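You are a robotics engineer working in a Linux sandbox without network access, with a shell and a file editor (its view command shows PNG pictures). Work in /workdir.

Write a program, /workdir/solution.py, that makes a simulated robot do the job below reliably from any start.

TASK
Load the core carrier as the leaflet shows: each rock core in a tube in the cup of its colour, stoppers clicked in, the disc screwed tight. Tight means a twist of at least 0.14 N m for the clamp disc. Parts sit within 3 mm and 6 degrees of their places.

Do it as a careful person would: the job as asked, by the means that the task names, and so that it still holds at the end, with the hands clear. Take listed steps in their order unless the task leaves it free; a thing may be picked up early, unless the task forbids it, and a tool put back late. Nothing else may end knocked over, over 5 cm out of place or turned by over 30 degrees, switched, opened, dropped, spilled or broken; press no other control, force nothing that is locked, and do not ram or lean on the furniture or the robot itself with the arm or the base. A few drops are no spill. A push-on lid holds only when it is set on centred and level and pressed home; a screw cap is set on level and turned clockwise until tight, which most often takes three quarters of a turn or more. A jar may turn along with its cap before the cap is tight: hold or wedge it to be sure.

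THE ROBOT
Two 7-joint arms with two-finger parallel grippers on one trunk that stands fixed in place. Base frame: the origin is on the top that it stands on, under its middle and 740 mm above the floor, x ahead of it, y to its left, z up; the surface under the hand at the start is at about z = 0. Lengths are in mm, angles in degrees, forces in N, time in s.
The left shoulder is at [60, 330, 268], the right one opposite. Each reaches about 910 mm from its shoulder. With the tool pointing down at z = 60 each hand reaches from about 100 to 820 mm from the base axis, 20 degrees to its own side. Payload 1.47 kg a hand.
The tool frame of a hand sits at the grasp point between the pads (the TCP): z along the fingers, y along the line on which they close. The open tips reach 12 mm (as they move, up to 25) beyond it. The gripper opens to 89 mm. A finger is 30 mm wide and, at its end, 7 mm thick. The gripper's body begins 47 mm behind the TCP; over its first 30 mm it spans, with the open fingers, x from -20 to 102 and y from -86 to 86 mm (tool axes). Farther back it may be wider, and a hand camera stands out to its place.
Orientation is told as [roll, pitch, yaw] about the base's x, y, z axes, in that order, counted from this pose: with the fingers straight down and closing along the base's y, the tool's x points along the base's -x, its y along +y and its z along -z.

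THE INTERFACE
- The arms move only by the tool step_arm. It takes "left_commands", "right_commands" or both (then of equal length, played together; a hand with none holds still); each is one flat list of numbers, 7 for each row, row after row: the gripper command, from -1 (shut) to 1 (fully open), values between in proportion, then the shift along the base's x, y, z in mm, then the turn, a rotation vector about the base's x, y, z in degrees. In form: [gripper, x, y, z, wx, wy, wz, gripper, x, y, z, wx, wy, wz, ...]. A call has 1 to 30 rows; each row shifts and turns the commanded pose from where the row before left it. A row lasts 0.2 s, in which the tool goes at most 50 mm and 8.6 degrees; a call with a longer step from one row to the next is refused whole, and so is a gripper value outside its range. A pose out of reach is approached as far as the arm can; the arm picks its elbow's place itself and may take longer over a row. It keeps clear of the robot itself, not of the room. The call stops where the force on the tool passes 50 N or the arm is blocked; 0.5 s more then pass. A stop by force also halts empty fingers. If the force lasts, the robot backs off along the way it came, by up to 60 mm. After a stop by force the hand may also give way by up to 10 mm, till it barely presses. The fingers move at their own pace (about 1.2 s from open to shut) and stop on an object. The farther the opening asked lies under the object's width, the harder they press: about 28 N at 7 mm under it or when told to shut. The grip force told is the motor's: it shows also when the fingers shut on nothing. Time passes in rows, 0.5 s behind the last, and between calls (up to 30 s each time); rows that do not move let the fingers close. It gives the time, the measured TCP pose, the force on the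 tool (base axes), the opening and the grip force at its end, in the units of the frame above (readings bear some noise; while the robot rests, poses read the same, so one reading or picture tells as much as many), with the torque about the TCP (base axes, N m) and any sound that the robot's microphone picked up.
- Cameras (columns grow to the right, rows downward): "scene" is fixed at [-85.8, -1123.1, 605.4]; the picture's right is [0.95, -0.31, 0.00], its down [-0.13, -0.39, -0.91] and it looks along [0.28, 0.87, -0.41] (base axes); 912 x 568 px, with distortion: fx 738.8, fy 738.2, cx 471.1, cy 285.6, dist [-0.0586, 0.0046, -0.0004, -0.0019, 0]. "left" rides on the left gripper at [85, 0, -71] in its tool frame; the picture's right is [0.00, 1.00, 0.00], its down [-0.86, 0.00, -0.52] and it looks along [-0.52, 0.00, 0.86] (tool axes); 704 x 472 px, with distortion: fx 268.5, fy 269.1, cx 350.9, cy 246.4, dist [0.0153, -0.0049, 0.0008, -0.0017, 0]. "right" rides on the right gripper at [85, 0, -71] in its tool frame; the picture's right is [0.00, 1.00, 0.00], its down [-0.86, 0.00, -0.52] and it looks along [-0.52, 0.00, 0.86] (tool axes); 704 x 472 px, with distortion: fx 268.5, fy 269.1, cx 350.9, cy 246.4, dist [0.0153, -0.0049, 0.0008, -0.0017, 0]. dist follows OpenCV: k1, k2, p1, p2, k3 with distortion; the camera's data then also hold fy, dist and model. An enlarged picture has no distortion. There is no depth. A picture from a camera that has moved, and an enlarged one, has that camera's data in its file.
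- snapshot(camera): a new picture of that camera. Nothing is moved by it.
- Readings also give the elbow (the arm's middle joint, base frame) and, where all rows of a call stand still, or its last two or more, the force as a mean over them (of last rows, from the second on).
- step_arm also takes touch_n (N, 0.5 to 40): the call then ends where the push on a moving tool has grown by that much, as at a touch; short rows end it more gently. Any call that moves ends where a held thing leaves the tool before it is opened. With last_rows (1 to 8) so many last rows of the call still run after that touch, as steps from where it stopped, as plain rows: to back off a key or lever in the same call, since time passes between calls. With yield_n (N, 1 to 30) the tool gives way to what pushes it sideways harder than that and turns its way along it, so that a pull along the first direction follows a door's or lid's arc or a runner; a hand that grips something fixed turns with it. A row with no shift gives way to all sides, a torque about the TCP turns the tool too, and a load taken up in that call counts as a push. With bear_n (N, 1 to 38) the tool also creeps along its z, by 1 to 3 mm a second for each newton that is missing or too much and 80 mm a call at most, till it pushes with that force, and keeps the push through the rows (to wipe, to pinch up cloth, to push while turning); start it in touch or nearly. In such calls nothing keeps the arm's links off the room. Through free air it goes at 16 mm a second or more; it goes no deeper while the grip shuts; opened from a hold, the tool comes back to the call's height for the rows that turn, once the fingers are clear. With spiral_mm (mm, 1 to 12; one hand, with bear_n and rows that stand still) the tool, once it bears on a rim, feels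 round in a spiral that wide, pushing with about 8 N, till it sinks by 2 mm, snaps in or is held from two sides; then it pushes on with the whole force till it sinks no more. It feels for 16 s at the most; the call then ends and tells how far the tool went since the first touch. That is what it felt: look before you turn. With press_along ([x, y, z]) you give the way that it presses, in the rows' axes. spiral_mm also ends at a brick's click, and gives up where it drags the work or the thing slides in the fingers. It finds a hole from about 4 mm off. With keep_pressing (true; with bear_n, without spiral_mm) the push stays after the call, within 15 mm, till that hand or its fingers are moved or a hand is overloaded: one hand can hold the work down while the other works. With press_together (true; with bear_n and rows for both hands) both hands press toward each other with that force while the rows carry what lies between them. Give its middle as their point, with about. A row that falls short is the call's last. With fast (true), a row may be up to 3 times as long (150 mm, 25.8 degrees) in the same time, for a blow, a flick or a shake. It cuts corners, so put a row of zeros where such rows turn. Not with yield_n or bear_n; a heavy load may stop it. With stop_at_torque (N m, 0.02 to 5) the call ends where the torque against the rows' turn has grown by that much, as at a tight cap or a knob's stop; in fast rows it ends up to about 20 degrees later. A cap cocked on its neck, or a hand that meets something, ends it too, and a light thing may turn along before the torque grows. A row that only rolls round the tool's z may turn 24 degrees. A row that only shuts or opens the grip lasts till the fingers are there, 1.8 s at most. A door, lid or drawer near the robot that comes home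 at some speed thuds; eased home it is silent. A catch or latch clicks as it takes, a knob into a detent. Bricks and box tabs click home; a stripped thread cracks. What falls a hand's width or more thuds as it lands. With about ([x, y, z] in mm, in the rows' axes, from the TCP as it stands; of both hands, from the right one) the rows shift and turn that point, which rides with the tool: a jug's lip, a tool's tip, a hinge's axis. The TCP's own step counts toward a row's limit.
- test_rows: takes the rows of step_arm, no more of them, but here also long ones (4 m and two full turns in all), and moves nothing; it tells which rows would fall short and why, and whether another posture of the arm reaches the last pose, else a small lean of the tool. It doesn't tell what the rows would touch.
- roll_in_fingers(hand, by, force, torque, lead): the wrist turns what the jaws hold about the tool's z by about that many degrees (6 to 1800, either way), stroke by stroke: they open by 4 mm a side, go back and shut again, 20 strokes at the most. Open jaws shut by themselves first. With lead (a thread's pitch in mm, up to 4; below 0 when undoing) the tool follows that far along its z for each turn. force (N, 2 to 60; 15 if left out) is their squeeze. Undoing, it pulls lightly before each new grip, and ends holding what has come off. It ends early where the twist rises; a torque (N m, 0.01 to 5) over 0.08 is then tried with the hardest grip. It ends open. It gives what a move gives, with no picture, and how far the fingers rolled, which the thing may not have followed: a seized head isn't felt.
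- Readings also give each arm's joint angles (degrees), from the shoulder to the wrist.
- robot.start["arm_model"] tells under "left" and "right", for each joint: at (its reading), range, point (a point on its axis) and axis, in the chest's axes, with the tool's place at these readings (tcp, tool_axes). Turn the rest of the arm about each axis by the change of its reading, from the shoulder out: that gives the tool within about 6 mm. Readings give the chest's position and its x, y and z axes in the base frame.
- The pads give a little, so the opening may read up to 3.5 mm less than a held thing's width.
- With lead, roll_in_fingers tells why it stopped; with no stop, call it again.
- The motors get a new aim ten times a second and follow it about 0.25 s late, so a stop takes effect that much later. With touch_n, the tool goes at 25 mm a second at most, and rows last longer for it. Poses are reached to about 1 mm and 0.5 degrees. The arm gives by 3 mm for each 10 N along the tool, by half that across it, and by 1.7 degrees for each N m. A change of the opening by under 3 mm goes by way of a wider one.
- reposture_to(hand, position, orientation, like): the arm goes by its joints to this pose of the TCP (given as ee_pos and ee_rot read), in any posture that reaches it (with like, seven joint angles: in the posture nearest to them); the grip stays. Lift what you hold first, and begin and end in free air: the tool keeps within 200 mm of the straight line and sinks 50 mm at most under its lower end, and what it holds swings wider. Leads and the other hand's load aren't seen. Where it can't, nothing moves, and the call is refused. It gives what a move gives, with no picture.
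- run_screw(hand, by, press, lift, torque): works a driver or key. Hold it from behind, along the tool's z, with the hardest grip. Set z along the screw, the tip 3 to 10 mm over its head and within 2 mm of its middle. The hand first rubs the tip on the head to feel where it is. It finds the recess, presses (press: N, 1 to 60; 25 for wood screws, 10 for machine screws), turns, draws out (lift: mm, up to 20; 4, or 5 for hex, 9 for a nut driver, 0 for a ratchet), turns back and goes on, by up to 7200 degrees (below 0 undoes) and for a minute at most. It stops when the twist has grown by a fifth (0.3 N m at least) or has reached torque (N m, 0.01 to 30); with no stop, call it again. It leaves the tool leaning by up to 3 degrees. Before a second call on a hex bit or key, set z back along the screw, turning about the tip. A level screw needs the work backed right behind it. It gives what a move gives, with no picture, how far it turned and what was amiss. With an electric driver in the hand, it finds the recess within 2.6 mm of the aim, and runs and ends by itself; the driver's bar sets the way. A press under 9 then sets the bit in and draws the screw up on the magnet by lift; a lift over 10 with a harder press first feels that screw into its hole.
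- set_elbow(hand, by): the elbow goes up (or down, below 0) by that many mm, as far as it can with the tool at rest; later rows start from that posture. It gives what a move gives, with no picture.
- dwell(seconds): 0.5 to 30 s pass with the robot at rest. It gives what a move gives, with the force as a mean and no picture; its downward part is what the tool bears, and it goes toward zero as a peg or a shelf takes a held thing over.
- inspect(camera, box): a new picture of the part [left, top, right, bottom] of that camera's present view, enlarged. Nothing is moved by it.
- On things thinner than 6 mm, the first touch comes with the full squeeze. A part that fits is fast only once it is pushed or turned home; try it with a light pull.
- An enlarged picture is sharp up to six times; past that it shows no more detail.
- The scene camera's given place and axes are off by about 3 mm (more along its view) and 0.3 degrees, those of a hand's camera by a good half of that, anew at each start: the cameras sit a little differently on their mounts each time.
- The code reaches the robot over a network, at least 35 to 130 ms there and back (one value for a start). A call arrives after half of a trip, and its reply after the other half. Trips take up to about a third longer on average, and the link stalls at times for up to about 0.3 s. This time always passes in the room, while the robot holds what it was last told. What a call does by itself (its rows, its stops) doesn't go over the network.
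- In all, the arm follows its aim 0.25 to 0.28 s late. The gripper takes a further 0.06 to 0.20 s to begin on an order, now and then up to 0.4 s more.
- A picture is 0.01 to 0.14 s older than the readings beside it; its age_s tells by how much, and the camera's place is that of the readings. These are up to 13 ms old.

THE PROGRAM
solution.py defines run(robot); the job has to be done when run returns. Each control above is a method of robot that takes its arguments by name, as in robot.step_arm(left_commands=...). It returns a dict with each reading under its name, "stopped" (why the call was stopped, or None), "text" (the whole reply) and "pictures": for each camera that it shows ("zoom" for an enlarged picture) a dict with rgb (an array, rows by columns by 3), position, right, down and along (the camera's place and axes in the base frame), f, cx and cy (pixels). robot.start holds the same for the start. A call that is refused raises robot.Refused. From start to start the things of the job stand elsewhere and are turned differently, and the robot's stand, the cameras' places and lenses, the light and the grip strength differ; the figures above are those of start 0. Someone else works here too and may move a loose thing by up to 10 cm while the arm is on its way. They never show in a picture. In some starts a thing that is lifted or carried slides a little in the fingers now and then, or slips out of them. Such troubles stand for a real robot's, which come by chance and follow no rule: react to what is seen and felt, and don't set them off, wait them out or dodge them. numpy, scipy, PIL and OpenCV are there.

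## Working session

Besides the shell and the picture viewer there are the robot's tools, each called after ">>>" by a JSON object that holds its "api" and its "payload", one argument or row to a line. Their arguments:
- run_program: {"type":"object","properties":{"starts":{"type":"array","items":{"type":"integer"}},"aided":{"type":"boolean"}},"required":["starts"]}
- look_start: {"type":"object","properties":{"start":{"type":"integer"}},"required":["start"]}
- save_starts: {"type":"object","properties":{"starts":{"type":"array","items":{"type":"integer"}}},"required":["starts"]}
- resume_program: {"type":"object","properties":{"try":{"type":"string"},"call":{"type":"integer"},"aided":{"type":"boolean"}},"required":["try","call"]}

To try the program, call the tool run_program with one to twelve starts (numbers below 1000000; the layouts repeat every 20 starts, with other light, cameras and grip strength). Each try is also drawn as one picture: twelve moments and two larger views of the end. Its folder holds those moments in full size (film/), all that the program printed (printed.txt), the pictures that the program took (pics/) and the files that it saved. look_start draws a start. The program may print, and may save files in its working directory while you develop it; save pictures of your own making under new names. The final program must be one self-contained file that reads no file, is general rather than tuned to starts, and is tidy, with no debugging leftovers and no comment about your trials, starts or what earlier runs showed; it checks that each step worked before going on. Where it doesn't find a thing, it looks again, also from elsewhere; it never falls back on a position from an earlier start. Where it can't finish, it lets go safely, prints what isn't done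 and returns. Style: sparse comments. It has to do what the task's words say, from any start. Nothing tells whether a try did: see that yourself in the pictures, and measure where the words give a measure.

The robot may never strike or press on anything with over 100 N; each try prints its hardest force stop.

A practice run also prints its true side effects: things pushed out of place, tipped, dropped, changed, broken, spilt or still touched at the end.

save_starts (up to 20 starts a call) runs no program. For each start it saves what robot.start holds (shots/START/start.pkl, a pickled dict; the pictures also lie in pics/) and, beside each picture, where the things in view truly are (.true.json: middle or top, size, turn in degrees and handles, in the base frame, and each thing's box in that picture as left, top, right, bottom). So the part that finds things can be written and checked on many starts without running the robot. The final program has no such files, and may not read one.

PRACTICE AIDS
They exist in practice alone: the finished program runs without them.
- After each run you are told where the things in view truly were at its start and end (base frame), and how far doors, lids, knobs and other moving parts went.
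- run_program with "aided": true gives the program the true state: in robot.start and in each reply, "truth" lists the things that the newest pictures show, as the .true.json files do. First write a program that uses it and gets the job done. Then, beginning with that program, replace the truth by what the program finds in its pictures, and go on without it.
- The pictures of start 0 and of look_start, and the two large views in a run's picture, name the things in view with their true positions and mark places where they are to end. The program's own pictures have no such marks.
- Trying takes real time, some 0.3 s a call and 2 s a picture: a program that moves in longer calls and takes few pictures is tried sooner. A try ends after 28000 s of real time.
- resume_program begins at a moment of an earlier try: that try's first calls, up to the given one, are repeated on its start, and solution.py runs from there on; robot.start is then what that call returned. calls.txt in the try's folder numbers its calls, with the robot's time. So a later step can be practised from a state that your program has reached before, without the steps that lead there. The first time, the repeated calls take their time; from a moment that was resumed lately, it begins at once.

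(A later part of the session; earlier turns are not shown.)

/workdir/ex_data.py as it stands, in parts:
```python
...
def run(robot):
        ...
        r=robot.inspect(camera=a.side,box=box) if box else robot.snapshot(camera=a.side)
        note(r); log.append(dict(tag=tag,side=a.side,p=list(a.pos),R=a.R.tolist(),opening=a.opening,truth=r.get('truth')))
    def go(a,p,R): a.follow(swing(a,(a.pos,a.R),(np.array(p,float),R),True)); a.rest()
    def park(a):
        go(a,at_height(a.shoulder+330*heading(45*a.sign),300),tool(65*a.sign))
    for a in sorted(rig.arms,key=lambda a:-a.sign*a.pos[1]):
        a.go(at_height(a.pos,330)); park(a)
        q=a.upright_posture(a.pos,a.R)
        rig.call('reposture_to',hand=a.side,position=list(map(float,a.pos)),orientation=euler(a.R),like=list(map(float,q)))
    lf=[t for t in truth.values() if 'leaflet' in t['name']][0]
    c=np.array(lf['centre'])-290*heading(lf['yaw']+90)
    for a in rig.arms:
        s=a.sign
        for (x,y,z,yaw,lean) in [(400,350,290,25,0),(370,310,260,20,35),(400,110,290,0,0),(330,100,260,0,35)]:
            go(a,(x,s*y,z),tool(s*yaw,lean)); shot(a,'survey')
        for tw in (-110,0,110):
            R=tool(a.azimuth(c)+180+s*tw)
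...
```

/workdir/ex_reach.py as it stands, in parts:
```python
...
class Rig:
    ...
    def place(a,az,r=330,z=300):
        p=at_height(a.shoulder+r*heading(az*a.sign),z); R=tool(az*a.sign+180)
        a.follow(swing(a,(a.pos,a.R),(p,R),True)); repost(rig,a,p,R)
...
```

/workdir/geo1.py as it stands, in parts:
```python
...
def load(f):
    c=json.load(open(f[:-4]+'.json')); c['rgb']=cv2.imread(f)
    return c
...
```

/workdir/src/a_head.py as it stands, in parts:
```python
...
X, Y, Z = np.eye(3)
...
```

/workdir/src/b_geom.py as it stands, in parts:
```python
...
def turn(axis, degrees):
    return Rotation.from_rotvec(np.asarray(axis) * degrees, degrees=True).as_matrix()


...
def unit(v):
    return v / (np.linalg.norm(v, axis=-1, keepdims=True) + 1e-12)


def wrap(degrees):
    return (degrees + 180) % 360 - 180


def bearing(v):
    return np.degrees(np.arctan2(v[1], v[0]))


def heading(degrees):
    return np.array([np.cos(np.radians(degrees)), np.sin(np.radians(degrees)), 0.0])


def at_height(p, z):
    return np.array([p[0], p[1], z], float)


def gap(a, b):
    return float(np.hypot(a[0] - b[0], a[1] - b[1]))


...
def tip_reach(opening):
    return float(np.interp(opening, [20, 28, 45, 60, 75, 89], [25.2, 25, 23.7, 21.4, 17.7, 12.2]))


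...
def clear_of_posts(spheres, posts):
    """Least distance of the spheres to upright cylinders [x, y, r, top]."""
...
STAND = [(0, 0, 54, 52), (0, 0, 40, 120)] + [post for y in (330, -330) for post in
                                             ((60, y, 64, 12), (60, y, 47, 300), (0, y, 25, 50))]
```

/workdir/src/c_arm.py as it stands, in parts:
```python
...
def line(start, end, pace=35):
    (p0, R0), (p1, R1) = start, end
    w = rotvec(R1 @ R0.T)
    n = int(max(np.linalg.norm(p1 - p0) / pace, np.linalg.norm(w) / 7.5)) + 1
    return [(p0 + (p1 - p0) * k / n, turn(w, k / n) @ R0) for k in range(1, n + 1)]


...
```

>>> {"api": "run_program", "payload": {
  "starts": [40,51,59,58],
  "aided": true
}}

```text
start 40: the program ran to its end; ended at 112 s after 99 calls; force stops 0; side effects: none; picture: runs/008_start40/film.png
truly, at the start (base frame, mm): core tube middle [242.0, 213.0, 29.0], turned 106.0 degrees; red rock core middle [404.0, -4.0, 22.0], turned 14.0 degrees; core tube middle [468.0, 37.0, 29.0], turned 140.0 degrees; black rock core middle [265.0, -213.0, 22.0], turned 125.0 degrees; core tube middle [452.0, 267.0, 29.0], turned -48.0 degrees; white rock core middle [270.0, -256.0, 22.0], turned 45.0 degrees; core tube middle [222.0, 67.0, 29.0], turned -47.0 degrees; green rock core middle [275.0, -129.0, 22.0], turned 121.0 degrees; tube stopper middle [211.0, 161.0, 10.0], turned 31.0 degrees; tube stopper middle [393.0, 56.0, 10.0], turned -133.0 degrees; tube stopper middle [223.0, -78.0, 10.0], turned -105.0 degrees; tube stopper middle [423.0, -154.0, 10.0], turned -44.0 degrees; clamp disc middle [362.0, -305.0, 12.0], turned 81.0 degrees; core carrier leaflet middle [614.0, -50.0, 133.0], turned -90.0 degrees
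truly, at the end (base frame, mm): core tube middle [242.0, 213.0, 29.0], turned 106.0 degrees; red rock core middle [404.0, -4.0, 22.0], turned 14.0 degrees; core tube middle [468.0, 37.0, 29.0], turned 140.0 degrees; black rock core middle [265.0, -213.0, 22.0], turned 125.0 degrees; core tube middle [452.0, 267.0, 29.0], turned -48.0 degrees; white rock core middle [270.0, -256.0, 22.0], turned 45.0 degrees; core tube middle [222.0, 67.0, 29.0], turned -47.0 degrees; green rock core middle [275.0, -129.0, 22.0], turned 121.0 degrees; tube stopper middle [211.0, 161.0, 10.0], turned 31.0 degrees; tube stopper middle [393.0, 56.0, 10.0], turned -133.0 degrees; tube stopper middle [223.0, -78.0, 10.0], turned -105.0 degrees; tube stopper middle [423.0, -154.0, 10.0], turned -44.0 degrees; clamp disc middle [362.0, -305.0, 12.0], turned 81.0 degrees

start 51: the program ran to its end; ended at 119 s after 93 calls; force stops 0; side effects: none; picture: runs/008_start51/film.png
truly, at the start (base frame, mm): core tube middle [419.0, 108.0, 29.0], turned -6.0 degrees; red rock core middle [220.0, 243.0, 22.0], turned 17.0 degrees; core tube middle [159.0, 520.0, 29.0], turned -61.0 degrees; black rock core middle [228.0, 180.0, 22.0], turned -54.0 degrees; core tube middle [438.0, 408.0, 29.0], turned 106.0 degrees; white rock core middle [436.0, 233.0, 22.0], turned -132.0 degrees; core tube middle [301.0, 138.0, 29.0], turned -163.0 degrees; green rock core middle [446.0, -31.0, 22.0], turned -139.0 degrees; tube stopper middle [346.0, 394.0, 10.0], turned -64.0 degrees; tube stopper middle [446.0, 553.0, 10.0], turned 167.0 degrees; tube stopper middle [414.0, 482.0, 10.0], turned 34.0 degrees; tube stopper middle [374.0, 168.0, 10.0], turned -25.0 degrees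; clamp disc middle [123.0, -46.0, 12.0], turned 70.0 degrees; core carrier leaflet middle [606.0, 232.0, 133.0], turned -91.0 degrees
truly, at the end (base frame, mm): core tube middle [419.0, 108.0, 29.0], turned -6.0 degrees; red rock core middle [220.0, 243.0, 22.0], turned 17.0 degrees; core tube middle [159.0, 520.0, 29.0], turned -61.0 degrees; black rock core middle [228.0, 180.0, 22.0], turned -54.0 degrees; core tube middle [438.0, 408.0, 29.0], turned 106.0 degrees; white rock core middle [436.0, 233.0, 22.0], turned -132.0 degrees; core tube middle [301.0, 138.0, 29.0], turned -163.0 degrees; green rock core middle [446.0, -31.0, 22.0], turned -139.0 degrees; tube stopper middle [346.0, 394.0, 10.0], turned -64.0 degrees; tube stopper middle [446.0, 553.0, 10.0], turned 167.0 degrees; tube stopper middle [414.0, 482.0, 10.0], turned 34.0 degrees; tube stopper middle [374.0, 168.0, 10.0], turned -25.0 degrees; clamp disc middle [123.0, -46.0, 12.0], turned 70.0 degrees

start 59: the program crashed; ended at 4 s after 3 calls; force stops 0; side effects: none; picture: runs/008_start59/film.png
truly, at the start (base frame, mm): core tube middle [90.0, -132.0, 29.0], turned -167.0 degrees; red rock core middle [290.0, -254.0, 22.0], turned 63.0 degrees; core tube middle [326.0, -168.0, 29.0], turned 76.0 degrees; black rock core middle [258.0, -31.0, 22.0], turned -68.0 degrees; core tube middle [132.0, -244.0, 29.0], turned -23.0 degrees; white rock core middle [172.0, -473.0, 22.0], turned 75.0 degrees; core tube middle [351.0, 117.0, 29.0], turned -78.0 degrees; green rock core middle [48.0, -224.0, 22.0], turned 175.0 degrees; tube stopper middle [-23.0, -123.0, 10.0], turned -160.0 degrees; tube stopper middle [219.0, 149.0, 10.0], turned 91.0 degrees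; tube stopper middle [234.0, 53.0, 10.0], turned 141.0 degrees; tube stopper middle [112.0, 113.0, 10.0], turned -124.0 degrees; clamp disc middle [218.0, -347.0, 12.0], turned 166.0 degrees; core carrier leaflet middle [511.0, -171.0, 133.0], turned -90.0 degrees
truly, at the end (base frame, mm): core tube middle [90.0, -132.0, 29.0], turned -167.0 degrees; red rock core middle [290.0, -254.0, 22.0], turned 63.0 degrees; core tube middle [326.0, -168.0, 29.0], turned 76.0 degrees; black rock core middle [258.0, -31.0, 22.0], turned -68.0 degrees; core tube middle [132.0, -244.0, 29.0], turned -23.0 degrees; core tube middle [351.0, 117.0, 29.0], turned -78.0 degrees; green rock core middle [48.0, -224.0, 22.0], turned 175.0 degrees; tube stopper middle [-23.0, -123.0, 10.0], turned -160.0 degrees; tube stopper middle [219.0, 149.0, 10.0], turned 91.0 degrees; tube stopper middle [234.0, 53.0, 10.0], turned 141.0 degrees; tube stopper middle [112.0, 113.0, 10.0], turned -124.0 degrees; clamp disc middle [218.0, -347.0, 12.0], turned 166.0 degrees; core carrier leaflet middle [511.0, -171.0, 133.0], turned -90.0 degrees
Traceback (most recent call last):
  File "solution.py", line 286, in run
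    a.go(at_height(a.pos,330)); park(a)
                                ~~~~^^^
  File "solution.py", line 284, in park
    go(a,at_height(a.shoulder+330*heading(45*a.sign),300),tool(65*a.sign))
    ~~^^^^^^^^^^^^^^^^^^^^^^^^^^^^^^^^^^^^^^^^^^^^^^^^^^^^^^^^^^^^^^^^^^^^
  File "solution.py", line 282, in go
    def go(a,p,R): a.follow(swing(a,(a.pos,a.R),(np.array(p,float),R),True)); a.rest()
                   ~~~~~~~~^^^^^^^^^^^^^^^^^^^^^^^^^^^^^^^^^^^^^^^^^^^^^^^^^
  File "solution.py", line 211, in follow
    raise Trouble(f"the {self.side} hand fell {shift:.0f} mm short: {stopped}")
<run_path>.Trouble: the right hand fell 223 mm short: None

start 58: the program ran to its end; ended at 94 s after 80 calls; force stops 0; side effects: none; picture: runs/008_start58/film.png
truly, at the start (base frame, mm): core tube middle [148.0, 154.0, 29.0], turned -141.0 degrees; red rock core middle [28.0, -91.0, 22.0], turned 42.0 degrees; core tube middle [293.0, 252.0, 29.0], turned -98.0 degrees; black rock core middle [71.0, -222.0, 22.0], turned 20.0 degrees; core tube middle [327.0, 142.0, 29.0], turned -10.0 degrees; white rock core middle [167.0, 49.0, 22.0], turned 62.0 degrees; core tube middle [380.0, 363.0, 29.0], turned 116.0 degrees; green rock core middle [173.0, -30.0, 22.0], turned -158.0 degrees; tube stopper middle [32.0, 114.0, 10.0], turned -172.0 degrees; tube stopper middle [244.0, 118.0, 10.0], turned -61.0 degrees; tube stopper middle [287.0, -98.0, 10.0], turned 71.0 degrees; tube stopper middle [276.0, -177.0, 10.0], turned -98.0 degrees; clamp disc middle [267.0, -279.0, 12.0], turned 102.0 degrees; core carrier leaflet middle [534.0, 37.0, 133.0], turned -93.0 degrees
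truly, at the end (base frame, mm): core tube middle [148.0, 154.0, 29.0], turned -141.0 degrees; red rock core middle [28.0, -91.0, 22.0], turned 42.0 degrees; core tube middle [293.0, 252.0, 29.0], turned -98.0 degrees; core tube middle [327.0, 142.0, 29.0], turned -10.0 degrees; white rock core middle [167.0, 49.0, 22.0], turned 62.0 degrees; core tube middle [380.0, 363.0, 29.0], turned 116.0 degrees; green rock core middle [173.0, -30.0, 22.0], turned -158.0 degrees; tube stopper middle [32.0, 114.0, 10.0], turned -172.0 degrees; tube stopper middle [244.0, 118.0, 10.0], turned -61.0 degrees; tube stopper middle [287.0, -98.0, 10.0], turned 71.0 degrees; tube stopper middle [276.0, -177.0, 10.0], turned -98.0 degrees; clamp disc middle [267.0, -279.0, 12.0], turned 102.0 degrees
```

```bash
cd /workdir; cat runs/008_start5[18]/printed.txt | cut -c1-200; python3 -c "
from PIL import Image
import glob,json
print(str(json.load(open('runs/008_start58/log.json'))['log'][0])[:500])
fs=sorted(glob.glob('runs/008_start58/pics/*.png'))[3:]
print(len(fs))
o=Image.new('RGB',(440*4,295*5))
for i,f in enumerate(fs[:20]): o.paste(Image.open(f).resize((440,295),Image.LANCZOS),((i%4)*440,(i//4)*295))
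o.save('/workdir/pics/z.png')"
```

```text
{'tag': 'survey', 'side': 'left', 'p': [399.8, 350.6, 290.1], 'R': [[-0.9055674197513349, -0.42420235540395673, -9.97729678056076e-05], [-0.424198776652886, 0.9055606976120095, -0.0039013877845950453], [0.001745328365898309, -0.0034906460986589448, -0.9999923845803574]], 'opening': 88.9, 'truth': [{'name': 'core tube', 'centre': [148.0, 154.0, 29.0], 'size': [28.0, 28.0, 58.0], 'yaw': -141.0, 'tilt': 0, 'foot_top_z': [0.0, 58.0]}, {'name': 'red rock core', 'centre': [28.0, -91.0, 22.0], 'size': 
17
```

View /workdir/pics/z.png

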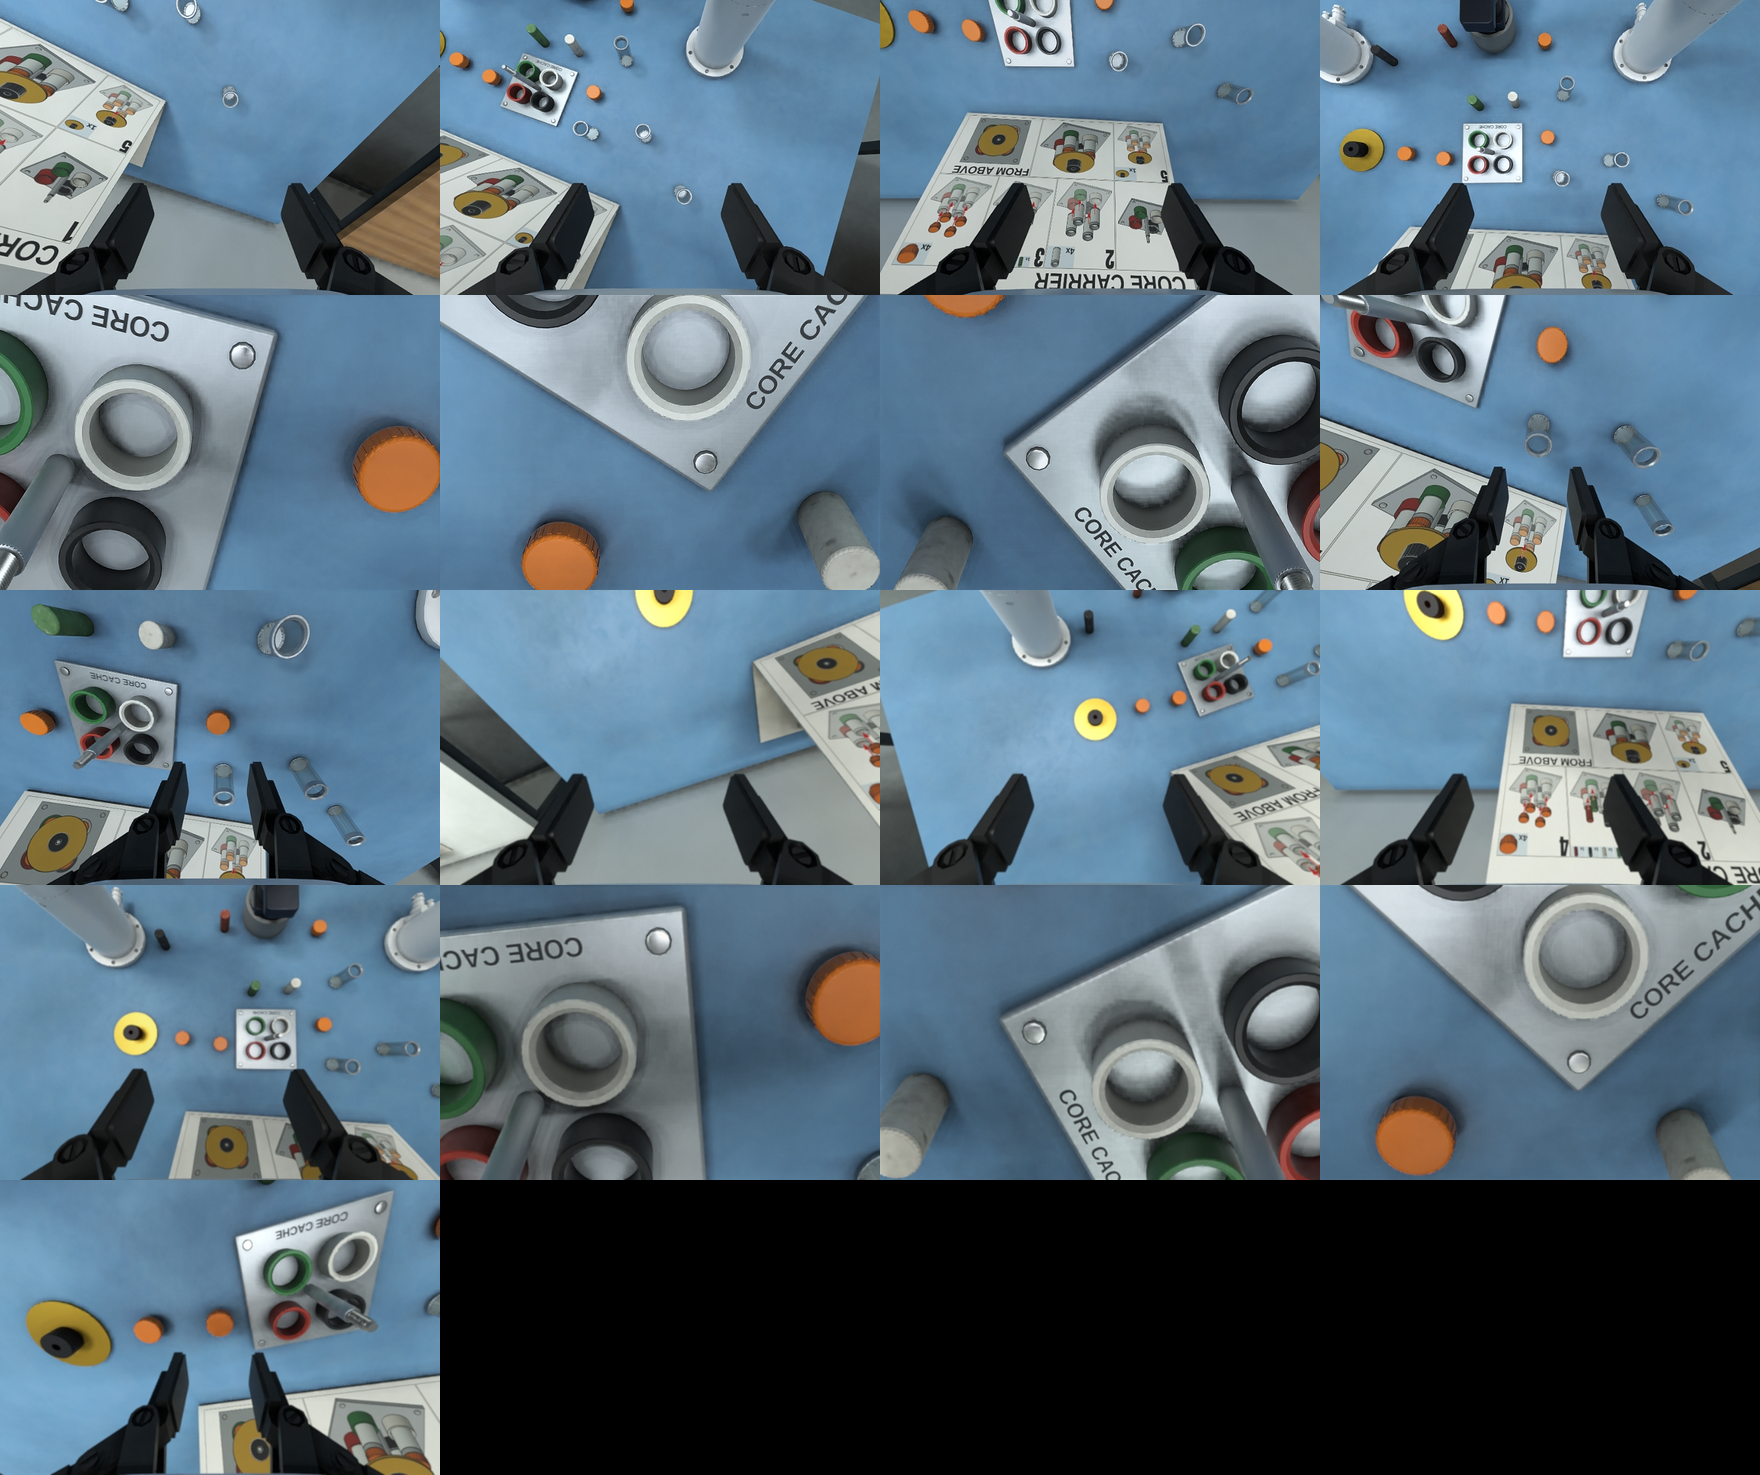

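```bash
cd /workdir; cat > src/d_shapes.py <<'E'


# ---------------------------------------------------------------- the things

@dataclass(frozen=True)
class Shape:
    """A body of revolution about its z axis, with z = 0 at its foot."""
    radius: float
    height: float
    solids: tuple  # opaque (inner radius, outer radius, from z, to z)
    rings: tuple   # circular edges (radius, z)
    walls: tuple   # cylinder sides (radius, from z, to z)


TUBE = Shape(14, 58, ((0, 14, 1.3, 3.5), (11, 14, 50, 57)),
             ((14, 1.3), (14, 3.5), (14, 50), (14, 57.5), (11, 56.5), (11, 50)), ((14, 3, 58),))
CORE = Shape(10, 44, ((0, 10, 1, 43),), ((10, 1), (10, 43)), ((10, 1, 43),))
STOPPER = Shape(14.5, 19, ((0, 14.5, 8, 18), (0, 10.2, 1.2, 8)),
                ((14.5, 8), (14.5, 18), (10.2, 1.2)), ((14.5, 8, 18), (10.2, 1.2, 7)))
DISC = Shape(46, 24, ((0, 46, 0.5, 3.5), (0, 16, 4, 23.5)), ((46, 0.5), (46, 3.5), (16, 4), (16, 23.5)),
             ((16, 4, 23.5),))
CUP = Shape(18.7, 26, ((15, 18.7, 6, 24), (17, 18.7, 24, 26)),
            ((18.7, 26), (17, 26), (15, 24), (15, 6), (18.7, 6)), ((18.7, 6, 26),))
POST = Shape(5.5, 95, ((0, 5.5, 6, 76), (0, 4, 76, 95)), (), ((5.5, 8, 74),))

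CUPS = {"white": (-25, 25), "green": (-25, -25), "black": (25, 25), "red": (25, -25)}
SHAPES = {"tube": TUBE, "stopper": STOPPER, "disc": DISC, **{colour: CORE for colour in CUPS}}


@dataclass(eq=False)
class Body:
    shape: Shape
    origin: np.ndarray
    axis: np.ndarray = field(default_factory=Z.copy)
    kind: str = ""
    score: float = 0.0

    @property
    def middle(self):
        return self.origin + self.axis * self.shape.height / 2

    @property
    def frame(self):
        side = unit(np.cross(self.axis, X if abs(self.axis[0]) < 0.8 else Y))
        return np.column_stack([np.cross(side, self.axis), side, self.axis])

    def placed(self, p, R=np.eye(3)):
        return Body(self.shape, R @ self.origin + p, R @ self.axis, self.kind, self.score)

    def hides(self, points, eye):
        p = (points - self.origin) @ self.frame
        d = (eye - self.origin) @ self.frame - p
        d[:, 2] += 1e-9
        hit = np.zeros(len(p), bool)
        for inner, outer, low, high in self.shape.solids:
            t0, t1 = np.sort([(low + 0.05 - p[:, 2]) / d[:, 2], (high - 0.05 - p[:, 2]) / d[:, 2]], axis=0).clip(0, 1)
            nearest = (-(p * d)[:, :2].sum(1) / ((d[:, :2] ** 2).sum(1) + 1e-9)).clip(t0, t1)
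            r0, r1, least = (np.linalg.norm((p + t[:, None] * d)[:, :2], axis=1) for t in (t0, t1, nearest))
            hit |= (t1 > t0) & (least < outer - 0.05) & (np.maximum(r0, r1) > inner + 0.05)
        return hit

    def edges(self, eye, spacing):
        """Points and tangents of all its edges and of its sides' outline as seen from eye."""
        points, tangents = [], []
        for r, z in self.shape.rings:
            a = np.linspace(0, 2 * np.pi, int(2 * np.pi * r / spacing), endpoint=False)
            points.append(np.c_[r * np.cos(a), r * np.sin(a), np.full(len(a), z)])
            tangents.append(np.c_[-np.sin(a), np.cos(a), 0 * a])
        e = (eye - self.origin) @ self.frame
        for r, low, high in self.shape.walls:
            if np.hypot(*e[:2]) > 1.2 * r:
                for s in (-1, 1):
                    at = r * heading(bearing(e) + s * np.degrees(np.arccos(r / np.hypot(*e[:2]))))
                    z = np.arange(low + 1, high, spacing * np.linalg.norm(e) / np.hypot(*e[:2]))
                    points.append(at + z[:, None] * Z)
                    tangents.append(np.tile(Z, (len(z), 1)))
        if not points:
            return np.zeros((0, 3)), np.zeros((0, 3))
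        return np.vstack(points) @ self.frame.T + self.origin, np.vstack(tangents) @ self.frame.T


def standing(kind, p):
    return Body(SHAPES[kind], at_height(p, 0), kind=kind)


def carrier_bodies(centre, yaw):
    cups = [Body(CUP, centre + turn(Z, yaw) @ [x, y, 0], kind=colour) for colour, (x, y) in CUPS.items()]
    return cups + [Body(POST, centre)]
E
cat > src/e_view.py <<'E'


# ---------------------------------------------------------------- pictures

# Log ratios red/green and blue/green, counted from those of the table top.
TINTS = [("table", 0, 0), ("table", -0.1, 0.08), ("grey", 0.17, -0.14), ("grey", 0.31, -0.22),
         ("green", 0, -0.52), ("green", -0.15, -0.5), ("red", 0.85, -0.38), ("red", 1.05, -0.42),
         ("stopper", 0.68, -0.62), ("stopper", 0.82, -0.85), ("stopper", 0.87, -1.1),
         ("disc", 0.33, -0.8), ("disc", 0.48, -1.15)]
LABELS = ["unseen", "table", "grey", "black", "green", "red", "stopper", "disc", "other"]


def label_of(kind):
    return LABELS.index("grey" if kind in ("tube", "white") else kind)


def sample(image, uv, mode=cv2.INTER_LINEAR):
    flat = uv.reshape(-1, uv.shape[-2], 2).astype(np.float32)
    out = cv2.remap(image, flat, None, mode, borderMode=cv2.BORDER_CONSTANT)
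    return out.reshape(uv.shape[:-1] + image.shape[2:])


class View:
    """A picture of a hand's camera; mount is the camera's offset from its given place."""

    def __init__(self, picture, hand_pos, hand_R, opening, mount=np.zeros(3), table=None):
        self.picture, self.hand_pos, self.hand_R, self.opening = picture, hand_pos, hand_R, opening
        self.rgb = np.asarray(picture["rgb"], np.float32)
        self.size = np.array(self.rgb.shape[1::-1])
        self.axes = Rotation.from_matrix([picture[k] for k in ("right", "down", "along")]).as_matrix()
        self.remount(mount)
        self.focal = np.array([picture["f"], picture.get("fy", picture["f"])])
        self.dist = np.asarray(picture.get("dist", np.zeros(5)), float)
        self.fingers = self.finger_mask()
        self.labels, self.light, self.table = self.colours(table)
        self.tensors = {}

    def remount(self, mount):
        self.eye = np.asarray(self.picture["position"], float) + self.hand_R @ mount

    def project(self, points):
        q = (points - self.eye) @ self.axes.T
        x, y = (q[..., i] / q[..., 2].clip(1) for i in (0, 1))
        k1, k2, p1, p2, k3 = self.dist
        rr = (x * x + y * y).clip(0, 3.5)
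        k = 1 + rr * (k1 + rr * (k2 + rr * k3))
        xy = (x * y).clip(-2, 2)
        uv = np.stack([x * k + 2 * p1 * xy + p2 * (rr + 2 * (x * x).clip(0, 3.5)),
                       y * k + 2 * p2 * xy + p1 * (rr + 2 * (y * y).clip(0, 3.5))], -1)
        return (uv * self.focal + [self.picture["cx"], self.picture["cy"]]).clip(-9000, 9000)

    def scale(self, p):
        """Pixels to a mm at p."""
        return self.focal[0] / max((p - self.eye) @ self.axes[2], 1)

    def finger_mask(self):
        mask = np.zeros(self.size[::-1], np.uint8)
        tip, half = tip_reach(self.opening), self.opening / 2
        boxes = [(17, half - 1, half + 9, tip - 50, tip + 1.5), (12, half, half + 17, tip - 50, tip - 6),
                 (16, half - 5, half + 22, -70, tip - 33), (20, 0, 90, -70, -44)]
        for x, y0, y1, z0, z1 in boxes:
            for s in (-1, 1):
                corners = np.array([(i, s * j, k) for i in (-x, x) for j in (y0, y1) for k in (z0, z1)])
                uv = self.project(corners @ self.hand_R.T + self.hand_pos)
                cv2.fillConvexPoly(mask, cv2.convexHull(uv.round().astype(np.int32)), 1)
        return mask

    def colours(self, table):
        log = np.log(cv2.GaussianBlur(self.rgb, (0, 0), 0.7) + 4)
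        tint = np.dstack([log[..., 0] - log[..., 1], log[..., 2] - log[..., 1], log.mean(2)])
        blue = (tint[..., 1] - tint[..., 0] > 0.33) & (log[..., 2] > 4.2) & (self.fingers == 0)
        if table is None or blue.mean() > 0.15:
            table = np.median(tint[blue] if blue.any() else tint.reshape(-1, 3), axis=0)
        tint -= table
        far = np.stack([np.hypot(tint[..., 0] - a, tint[..., 1] - b) for _, a, b in TINTS])
        labels = np.array([LABELS.index(t[0]) for t in TINTS], np.uint8)[far.argmin(0)]
        labels[far.min(0) > 0.3] = LABELS.index("other")
        dark = ((labels == LABELS.index("grey")) & (tint[..., 2] < -0.47)) | \
               ((labels == LABELS.index("table")) & (tint[..., 2] < -1.15))
        labels[dark] = LABELS.index("black")
        labels[self.fingers > 0] = 0
        return labels, np.ascontiguousarray(tint[..., 2]), table

    def labels_at(self, points):
        return sample(self.labels, self.project(points), cv2.INTER_NEAREST)

    def tensor(self, blur):
        """For each pixel the edge's strength against its surroundings, at twice its angle."""
        blur = max(0.7, round(blur * 4) / 4)
        if blur not in self.tensors:
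            image = cv2.GaussianBlur(np.log(self.rgb + 25), (0, 0), blur)
            gx, gy = (cv2.Sobel(image, cv2.CV_32F, *d, scale=blur / 8) for d in ((1, 0), (0, 1)))
            xx, yy, xy = (gx * gx).sum(2), (gy * gy).sum(2), (gx * gy).sum(2)
            level = 0.6 * (xx + yy) + cv2.GaussianBlur(xx + yy, (0, 0), 2.5 * blur + 1) + 0.012 ** 2
            self.tensors[blur] = np.dstack([xx - yy, 2 * xy]) / level[..., None]
        return self.tensors[blur]


class Outline:
    """The edges of some bodies that a view should show, to be laid over its picture."""

    def __init__(self, view, bodies, blockers=()):
        self.view = view
        self.scale = view.scale(bodies[0].middle)
        parts = [body.edges(view.eye, np.clip(2.5 / self.scale, 1.2, 3.5)) for body in bodies]
        points, tangents = (np.vstack(x) for x in zip(*parts))
        shown = np.ones(len(points), bool)
        for body in (*bodies, *blockers):
            shown &= ~body.hides(points, view.eye)
        whole = shown.sum()
        uv = view.project(points)
        shown &= ((uv > 3) & (uv < view.size - 4)).all(1)
        between = np.abs((points - view.hand_pos) @ view.hand_R[:, 1]) < view.opening / 2 - 0.5
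        shown &= between | (sample(view.fingers, uv, cv2.INTER_NEAREST) == 0)
        self.points, self.seen = points[shown], shown.sum() / max(whole, 1)
        u, v = unit(view.project(self.points + 0.1 * tangents[shown]) - uv[shown]).T
        self.normals = np.c_[v * v - u * u, -2 * u * v]

    def match(self, points, blur):
        """How well the picture's edges fit these points, about 0 to 1; blur is in mm."""
        if len(self.points) < 12:
            return np.zeros(points.shape[:-2])
        edges = sample(self.view.tensor(blur * self.scale), self.view.project(points))
        return (edges * self.normals).sum(-1).mean(-1)

    def search(self, reach, step, axes=(X, Y)):
        """The best shift within reach, and its match."""
        a = np.arange(-reach, reach + 1e-6, step)
        shifts = np.array([i * axes[0] + j * axes[1] for i in a for j in a])
        scores = self.match(self.points + shifts[:, None], step * 0.6)
        return shifts[scores.argmax()], float(scores.max())


def climb(score, start, steps):
    start, steps = np.asarray(start, float), np.asarray(steps, float)
    simplex = np.vstack([np.zeros(len(start)), np.eye(len(start))])
    result = optimize.minimize(lambda x: -score(start + x * steps), simplex[0], method="Nelder-Mead",
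                               options={"initial_simplex": simplex, "xatol": 0.02, "fatol": 1e-4})
    return start + result.x * steps, -float(result.fun)


def locate(view, body, reach, blockers=()):
    """The body shifted over the table to where the view shows it."""
    shift, _ = Outline(view, [body], blockers).search(reach, max(reach / 10, 0.5))
    body = body.placed(shift)
    outline = Outline(view, [body], blockers)
    shift, _ = outline.search(1.6, 0.4)
    xy, score = climb(lambda d: outline.match(outline.points + [*d, 0], 0.2), shift[:2], [0.3, 0.3])
    body = body.placed([*xy, 0])
    body.score = score if outline.seen > 0.4 else 0.0
    return body


def fit_carrier(view, centre, yaw):
    """The carrier's middle (with its seeming height), yaw and match in one view."""
    centre = centre + Outline(view, carrier_bodies(centre, yaw)).search(8, 0.8)[0]
    for blur in (0.7, 0.35, 0.2):
        outline = Outline(view, carrier_bodies(centre, yaw))
        ray = unit(centre + 20 * Z - view.eye)

        def shift(d):
            return d[0] * X + d[1] * Y + d[2] * ray

        def score(d):
            return outline.match((outline.points - centre) @ turn(Z, d[3]).T + centre + shift(d), blur)

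        d, match = climb(score, np.zeros(4), blur * np.array([1, 1, 5, 2]))
        centre, yaw = centre + shift(d), yaw + d[3]
    return centre, yaw, match * outline.seen
E
cat > src/f_find.py <<'E'


# ---------------------------------------------------------------- finding things

class Plan:
    """Several views laid over level planes, on a grid of the table."""
    STEP = 2.5

    def __init__(self, views, low, high):
        self.views, self.layers = views, {}
        x, y = (np.arange(a, b, self.STEP) for a, b in zip(low, high))
        self.grid = np.dstack([*np.meshgrid(x, y, indexing="ij"), np.zeros((len(x), len(y)))])

    def layer(self, z):
        if z not in self.layers:
            self.layers[z] = np.stack([view.labels_at(self.grid + z * Z) for view in self.views])
        return self.layers[z]

    def spread(self, image, inner, outer):
        a = np.arange(-int(outer / self.STEP), int(outer / self.STEP) + 1) * self.STEP
        r = np.hypot(*np.meshgrid(a, a))
        kernel = ((r >= inner) & (r <= outer)).astype(np.float32)
        return cv2.filter2D(image.astype(np.float32), -1, kernel / kernel.sum(), borderType=cv2.BORDER_CONSTANT)

    def share(self, label, z, inner, outer):
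        """The share of a ring at height z that has this label, over all views that see it."""
        layer = self.layer(z)
        seen = self.spread((layer > 0).sum(0), inner, outer)
        return self.spread((layer == label).sum(0), inner, outer) / seen.clip(0.6)

    def bare(self):
        """Where the table top itself was seen."""
        return (self.layer(0) == LABELS.index("table")).sum(0) > 0.3 * (self.layer(0) > 0).sum(0)

    def peaks(self, image, least, apart):
        tops = (image == ndimage.maximum_filter(image, int(apart / self.STEP))) & (image > least)
        found = []
        for i, j in sorted(np.argwhere(tops), key=lambda ij: -image[tuple(ij)]):
            if all(gap(self.grid[i, j], p) > apart / 2 for p in found):
                found.append(self.grid[i, j])
        return found


def find_carrier(plan):
    rims = {colour: plan.share(label_of(colour), 26, 14.5, 19.5) for colour in CUPS}
    best = (0, None, None)
    for yaw in range(0, 360, 4):
        total = 1
        for colour, (x, y) in CUPS.items():
            offset = np.round((turn(Z, yaw) @ [x, y, 0])[:2] / plan.STEP).astype(int)
            total = total * np.roll(rims[colour], -offset, (0, 1))
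        at = np.unravel_index(total.argmax(), total.shape)
        best = max(best, (total[at] ** 0.25, plan.grid[at], wrap(yaw)), key=lambda b: b[0])
    return best[1:] if best[0] > 0.35 else None


def find_leaflet(plan):
    """The middle of the leaflet's foot, a pale line 420 mm long behind bare table, and its yaw."""
    bare = plan.bare().astype(np.float32)
    pale = plan.share(LABELS.index("grey"), 0, 0, 3) * (1 - bare)
    half, best = int(210 / plan.STEP), (0, None, None)
    for yaw in np.arange(-20, 20.1, 1):
        kernel = np.zeros((2 * half + 1,) * 2, np.float32)
        dx, dy = (np.round(half * f(np.radians(yaw))).astype(int) for f in (np.sin, np.cos))
        cv2.line(kernel, (half - dy, half + dx), (half + dy, half - dx), 1.0)
        step = np.roll(pale, -2, 0) * np.roll(bare, 2, 0)
        total = cv2.filter2D(step, -1, kernel / kernel.sum(), borderType=cv2.BORDER_CONSTANT)
        total[:np.searchsorted(plan.grid[:, 0, 0], 200)] = 0
        total *= plan.spread(pale, 0, 3).clip(0.99) * np.roll(plan.spread(pale, 0, 30), -16, 0).clip(0.3, 0.5) * 2
        at = np.unravel_index(total.argmax(), total.shape)
        best = max(best, (total[at], plan.grid[at], yaw), key=lambda b: b[0])
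    return best if best[0] > 0.3 else None


def colour_share(view, body):
    """How much of the body's middle shows its kind's colour in this view; None if unseen."""
    shape = body.shape
    heights = {TUBE: (2, 3), DISC: (3, 4), CORE: (4, 43), STOPPER: (10, 18)}[shape]
    r = 32 if shape is DISC else 0.55 * shape.radius
    local = np.array([r * heading(a) + z * Z for a in range(0, 360, 45) for z in np.linspace(*heights, 4)])
    labels = view.labels_at(local @ body.frame.T + body.origin)
    if (labels > 0).mean() < 0.5:
        return None
    return float((labels == label_of(body.kind)).sum() / (labels > 0).sum())


def confirm(views, body, reach):
    """The body where the nearest views agree on its outline, scored by outline and colour."""
    outlines = [Outline(view, [body]) for view in sorted(views, key=lambda v: -v.scale(body.middle))
                if view.labels_at(body.middle[None, None]).item()]
    outlines = [o for o in outlines if o.seen > 0.6]
    outlines = sorted(outlines, key=lambda o: np.linalg.norm(o.view.eye - body.middle))[:3]
    if not outlines:
        return body
    a = np.arange(-reach, reach + 0.1, 1.0)
    shifts = np.array([(i, j, 0) for i in a for j in a])
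    scores = [o.match(o.points + shifts[:, None], 0.6).reshape(len(a), -1) for o in outlines]
    near = np.sort([ndimage.maximum_filter(s, 3).ravel() for s in scores], axis=0)[-2:].mean(0)
    best = (near + np.mean(scores, axis=0).ravel()).argmax()
    body = body.placed(shifts[best])
    shares = sorted(s for s in (colour_share(o.view, body) for o in outlines) if s is not None)
    body.score = float(near[best] * min(1, np.mean(shares[-2:] or [0]) / 0.6))
    return body


def find_parts(plan, allowed, least=0.3):
    """All parts that stand upright at allowed places."""
    bare, found = plan.bare(), []
    for kind, shape in SHAPES.items():
        label = label_of(kind)
        if shape is TUBE:
            colour = (plan.share(label, 4, 0, 11) + plan.share(label, 56, 10.5, 14.5)) / 2 + 0.1
        elif shape is DISC:
            colour = plan.share(label, 4, 26, 44)
        else:
            heights = (4, 18, 43) if shape is CORE else (12, 18)
            colour = np.mean([plan.share(label, z, 0, shape.radius) for z in heights], axis=0)
        colour *= plan.spread(bare, shape.radius + 5, shape.radius + 12) > 0.3
        for p in [p for p in plan.peaks(colour, 0.35, 25) if allowed(p)][:25]:
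            found.append(confirm(plan.views, standing(kind, p), 7))
    return separate([body for body in found if body.score > least])


def separate(bodies):
    kept = []
    for body in sorted(bodies, key=lambda b: -b.score):
        if all(gap(body.middle, b.middle) > 0.85 * (body.shape.radius + b.shape.radius) for b in kept):
            kept.append(body)
    return kept
E
cat > vt.py <<'E'
import json,glob,sys,time,os
exec(''.join(open(f).read() for f in sorted(glob.glob('src/[a-f]_*.py'))))
np.set_printoptions(precision=2,suppress=True,linewidth=160)
KIND={'core tube':'tube','tube stopper':'stopper','clamp disc':'disc','red rock core':'red','green rock core':'green','black rock core':'black','white rock core':'white'}
def loadpic(f):
    c=json.load(open(f[:-4]+'.json')); c['rgb']=cv2.imread(f)[...,::-1]; return c
def view_nohand(f,opening=89,**k):
    c=loadpic(f); A=np.array([c['right'],c['down'],c['along']]); B=np.array([[0,1,0],[-.8551,0,-.5185],[-.5185,0,.8551]])
    R=A.T@B; return View(c,np.array(c['position'])-R@[85,0,-71],R,opening,**k)
def load_run(d):
    J=json.load(open(d+'/log.json')); fs=sorted(glob.glob(d+'/pics/*.png'))[3:]
    return [(e['tag'],e['side'],View(loadpic(f),np.array(e['p']),np.array(e['R']),e['opening'])) for e,f in zip(J['log'],fs)],J['truth']
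PAL=np.array([[40,0,40],[200,140,90],[220,220,220],[0,0,0],[0,180,0],[0,0,220],[0,140,255],[0,230,230],[255,0,255]],np.uint8)
def draw(view,bodies,im=None,col=(255,0,255),z=1,blockers=()):
    if im is None: im=cv2.resize(view.rgb[...,::-1].astype(np.uint8),None,fx=z,fy=z,interpolation=cv2.INTER_CUBIC)
    for u,v in (view.project(Outline(view,bodies,blockers).points)+.5)*z-.5: cv2.circle(im,(int(round(u)),int(round(v))),0,col,1 if z==1 else 2)
    return im
def sheet(ims,n,name='pics/z.png',w=None):
    if w: ims=[cv2.resize(i,(w,int(w*i.shape[0]/i.shape[1])),interpolation=cv2.INTER_AREA) for i in ims]
    h=max(i.shape[0] for i in ims);w=max(i.shape[1] for i in ims); o=np.zeros((h*-(-len(ims)//n),w*n,3),np.uint8)
    for k,i in enumerate(ims): o[k//n*h:k//n*h+i.shape[0],k%n*w:k%n*w+i.shape[1]]=i
    cv2.imwrite(name,o)
E
cat > t1.py <<'E'
from vt import *
for d in sorted(glob.glob('runs/008_start*')):
    if not os.path.exists(d+'/log.json'): continue
    V,T=load_run(d); t0=time.time()
    plan=Plan([v for t,s,v in V if t=='survey'],(-90,-640),(640,660))
    c=find_carrier(plan); print(d,c,time.time()-t0); lf=find_leaflet(plan); print(lf,[(t['centre'],t['yaw']) for t in T if 'leaf' in t['name']],time.time()-t0)
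    ok=lambda p: max(abs(p-c[0])[:2])>60 and clear_of_posts(np.array([[*p,0]]),STAND)>5
    P=find_parts(plan,ok,0.1); print(time.time()-t0)
    for b in P:
        m=min(T,key=lambda t:gap(t['centre'],b.origin)); print('  ',b.kind,b.origin[:2],round(b.score,2),KIND.get(m['name']),round(gap(m['centre'],b.origin),1))
sheet([PAL[v.labels] for t,s,v in V if t!='calib'],4,w=470)
E
python3 t1.py
```

```text
runs/008_start40 (array([322.5, -50. ,   0. ]), 0) 0.10378503799438477
(np.float32(0.9885355), array([520., -50.,   0.]), np.float64(0.0)) [([614.0, -50.0, 133.0], -90.0)] 0.5483958721160889
1.6199276447296143
   disc [ 359. -305.] 0.99 disc 3.0
   stopper [392.5  56.5] 0.9 stopper 0.7
   stopper [ 420.5 -155. ] 0.88 stopper 2.7
   stopper [210. 161.] 0.85 stopper 1.0
   stopper [221.5 -77.5] 0.84 stopper 1.6
   black [ 261.5 -213.5] 0.84 black 3.5
   red [402.5  -4.5] 0.83 red 1.6
   green [ 271.5 -129. ] 0.71 green 3.5
   tube [221.5  66.5] 0.6 tube 0.7
   tube [241.  213.5] 0.59 tube 1.1
   black [602. 659.] 0.57 tube 419.7
   tube [452.  267.5] 0.57 tube 0.5
   tube [467.5  37.5] 0.52 tube 0.7
   black [189.  658.5] 0.43 tube 448.6
   white [623.5 659. ] 0.31 tube 427.9
   white [ 534.5 -113.5] 0.28 None 101.7
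   white [534.5 -87.5] 0.26 None 87.9
   tube [162. 662.] 0.26 tube 456.1
   white [ 527. -239.] 0.26 stopper 134.3
   tube [ -20.5 -385. ] 0.26 white 317.9
   black [466. 657.] 0.24 tube 390.3
   white [ 534.5 -134.5] 0.23 stopper 113.2
   tube [-29.  389.5] 0.21 tube 323.4
   white [533.5  31. ] 0.21 tube 65.8
   white [528. 150.] 0.21 tube 127.9
   white [ 549.  -256.5] 0.2 stopper 162.4
   white [529.5  62. ] 0.19 tube 66.4
   black [445.5 658. ] 0.17 tube 391.1
   white [557.5 154.5] 0.16 tube 147.7
   black [350.5 658.5] 0.15 tube 404.4
   tube [220.5 660.5] 0.15 tube 448.0
   tube [530.5 -42. ] 0.14 None 83.9
   white [528.5 -12. ] 0.14 tube 77.9
   white [529.5 130.5] 0.13 tube 111.9
   tube [533.   9.] 0.13 tube 70.8
   white [ 48.5 658. ] 0.12 tube 485.2
   white [526.5 -62.5] 0.12 None 88.4
   black [377.5 658.5] 0.11 tube 398.5
   black [308.5 658.5] 0.1 tube 417.0
   white [ 68.5 658. ] 0.1 tube 477.6
runs/008_start51 (array([325., 250.,   0.]), 0) 0.10286188125610352
(np.float32(0.9896095), array([512.5, 237.5,   0. ]), np.float64(-1.0)) [([606.0, 232.0, 133.0], -91.0)] 0.5508313179016113
1.4221367835998535
   disc [122.5 -46. ] 0.9 disc 0.5
   red [219.  243.5] 0.88 red 1.1
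   black [228. 181.] 0.88 black 1.0
   stopper [344. 395.] 0.88 stopper 2.2
   green [445.5 -32.5] 0.82 green 1.6
   stopper [412.5 484.5] 0.81 stopper 2.9
   stopper [372.5 168.5] 0.8 stopper 1.6
   stopper [444. 556.] 0.77 stopper 3.6
   white [ 218.5 -459.5] 0.3 disc 424.4
   black [ 242.5 -458.5] 0.29 disc 429.5
   tube [ -32.  -390.5] 0.25 disc 377.8
   white [ 199. -457.] 0.23 disc 418.0
   black [ 563.5 -457. ] 0.23 green 441.9
   white [524.5  44. ] 0.23 green 108.6
   white [  33.  -457.5] 0.21 disc 421.2
   black [ 175.5 -457.5] 0.21 disc 414.8
   white [520. 152.] 0.21 tube 110.2
   black [ 534.5 -459. ] 0.2 green 437.1
   white [   8.  -457.5] 0.2 disc 427.3
   white [ 152.  -457.5] 0.19 disc 412.5
   black [ 445. -459.] 0.19 green 428.0
   white [-10. 390.] 0.18 tube 213.2
   white [  -8.5 -388.5] 0.18 disc 366.9
   tube [526.5 314.5] 0.16 None 114.6
   tube [523. 173.] 0.15 None 101.8
   black [ 417. -458.] 0.14 green 428.0
   tube [524.5 276.5] 0.14 None 92.9
   black [ 318. -456.] 0.12 green 443.9
   black [ 370. -458.] 0.11 green 433.7
   white [ -35.  -457.5] 0.11 disc 440.8
   white [ -65.  -456.5] 0.11 disc 451.5
runs/008_start58 (array([275.,   0.,   0.]), 0) 0.0991673469543457
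(np.float32(0.9864037), array([440.,  40.,   0.]), np.float64(-3.0)) [([534.0, 37.0, 133.0], -93.0)] 0.556713342666626
1.5069072246551514
   disc [ 264. -280.] 0.94 disc 3.2
   stopper [285.  -99.5] 0.9 stopper 2.5
   red [ 25.  -92.5] 0.86 red 3.4
   stopper [ 274.  -178.5] 0.86 stopper 2.5
   stopper [243.5 116.5] 0.85 stopper 1.6
   black [  68.  -223.5] 0.84 black 3.4
   green [171.5 -31. ] 0.82 green 1.8
   stopper [ 30. 114.] 0.77 stopper 2.0
   tube [326.5 141. ] 0.63 tube 1.1
   tube [292.5 249. ] 0.62 tube 3.0
   tube [379.  361.5] 0.61 tube 1.8
   tube [147.5 152.5] 0.5 tube 1.6
   white [ 438.5 -149. ] 0.32 stopper 159.9
   white [444.  -25.5] 0.26 None 109.6
   white [452.5 149. ] 0.25 tube 125.7
   tube [-25. 388.] 0.25 stopper 279.9
   white [464.5 208. ] 0.23 tube 152.5
   tube [ -33. -391.] 0.22 black 198.4
   tube [448.5   2.5] 0.21 None 92.2
   white [449.5 -44. ] 0.2 None 117.1
   white [459.5 116.5] 0.2 None 109.0
   white [  -5.5 -387.5] 0.19 black 182.3
   white [454.5  26.5] 0.18 None 80.2
   white [458. 239.] 0.18 tube 146.5
   white [ -2.  385.5] 0.16 stopper 273.6
   white [ 580.  -162.5] 0.15 None 204.7
   white [ 548.  -170.5] 0.15 None 208.0
   white [450.   75.5] 0.14 None 92.4
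   white [578.  232.5] 0.13 None 200.4
   tube [632. 262.] 0.12 None 245.4
   white [ -30.  -347.5] 0.11 black 161.1
   tube [486.  230.5] 0.11 tube 169.7
   tube [453.  185.5] 0.1 tube 133.3
   tube [516.  239.5] 0.1 tube 183.7
```

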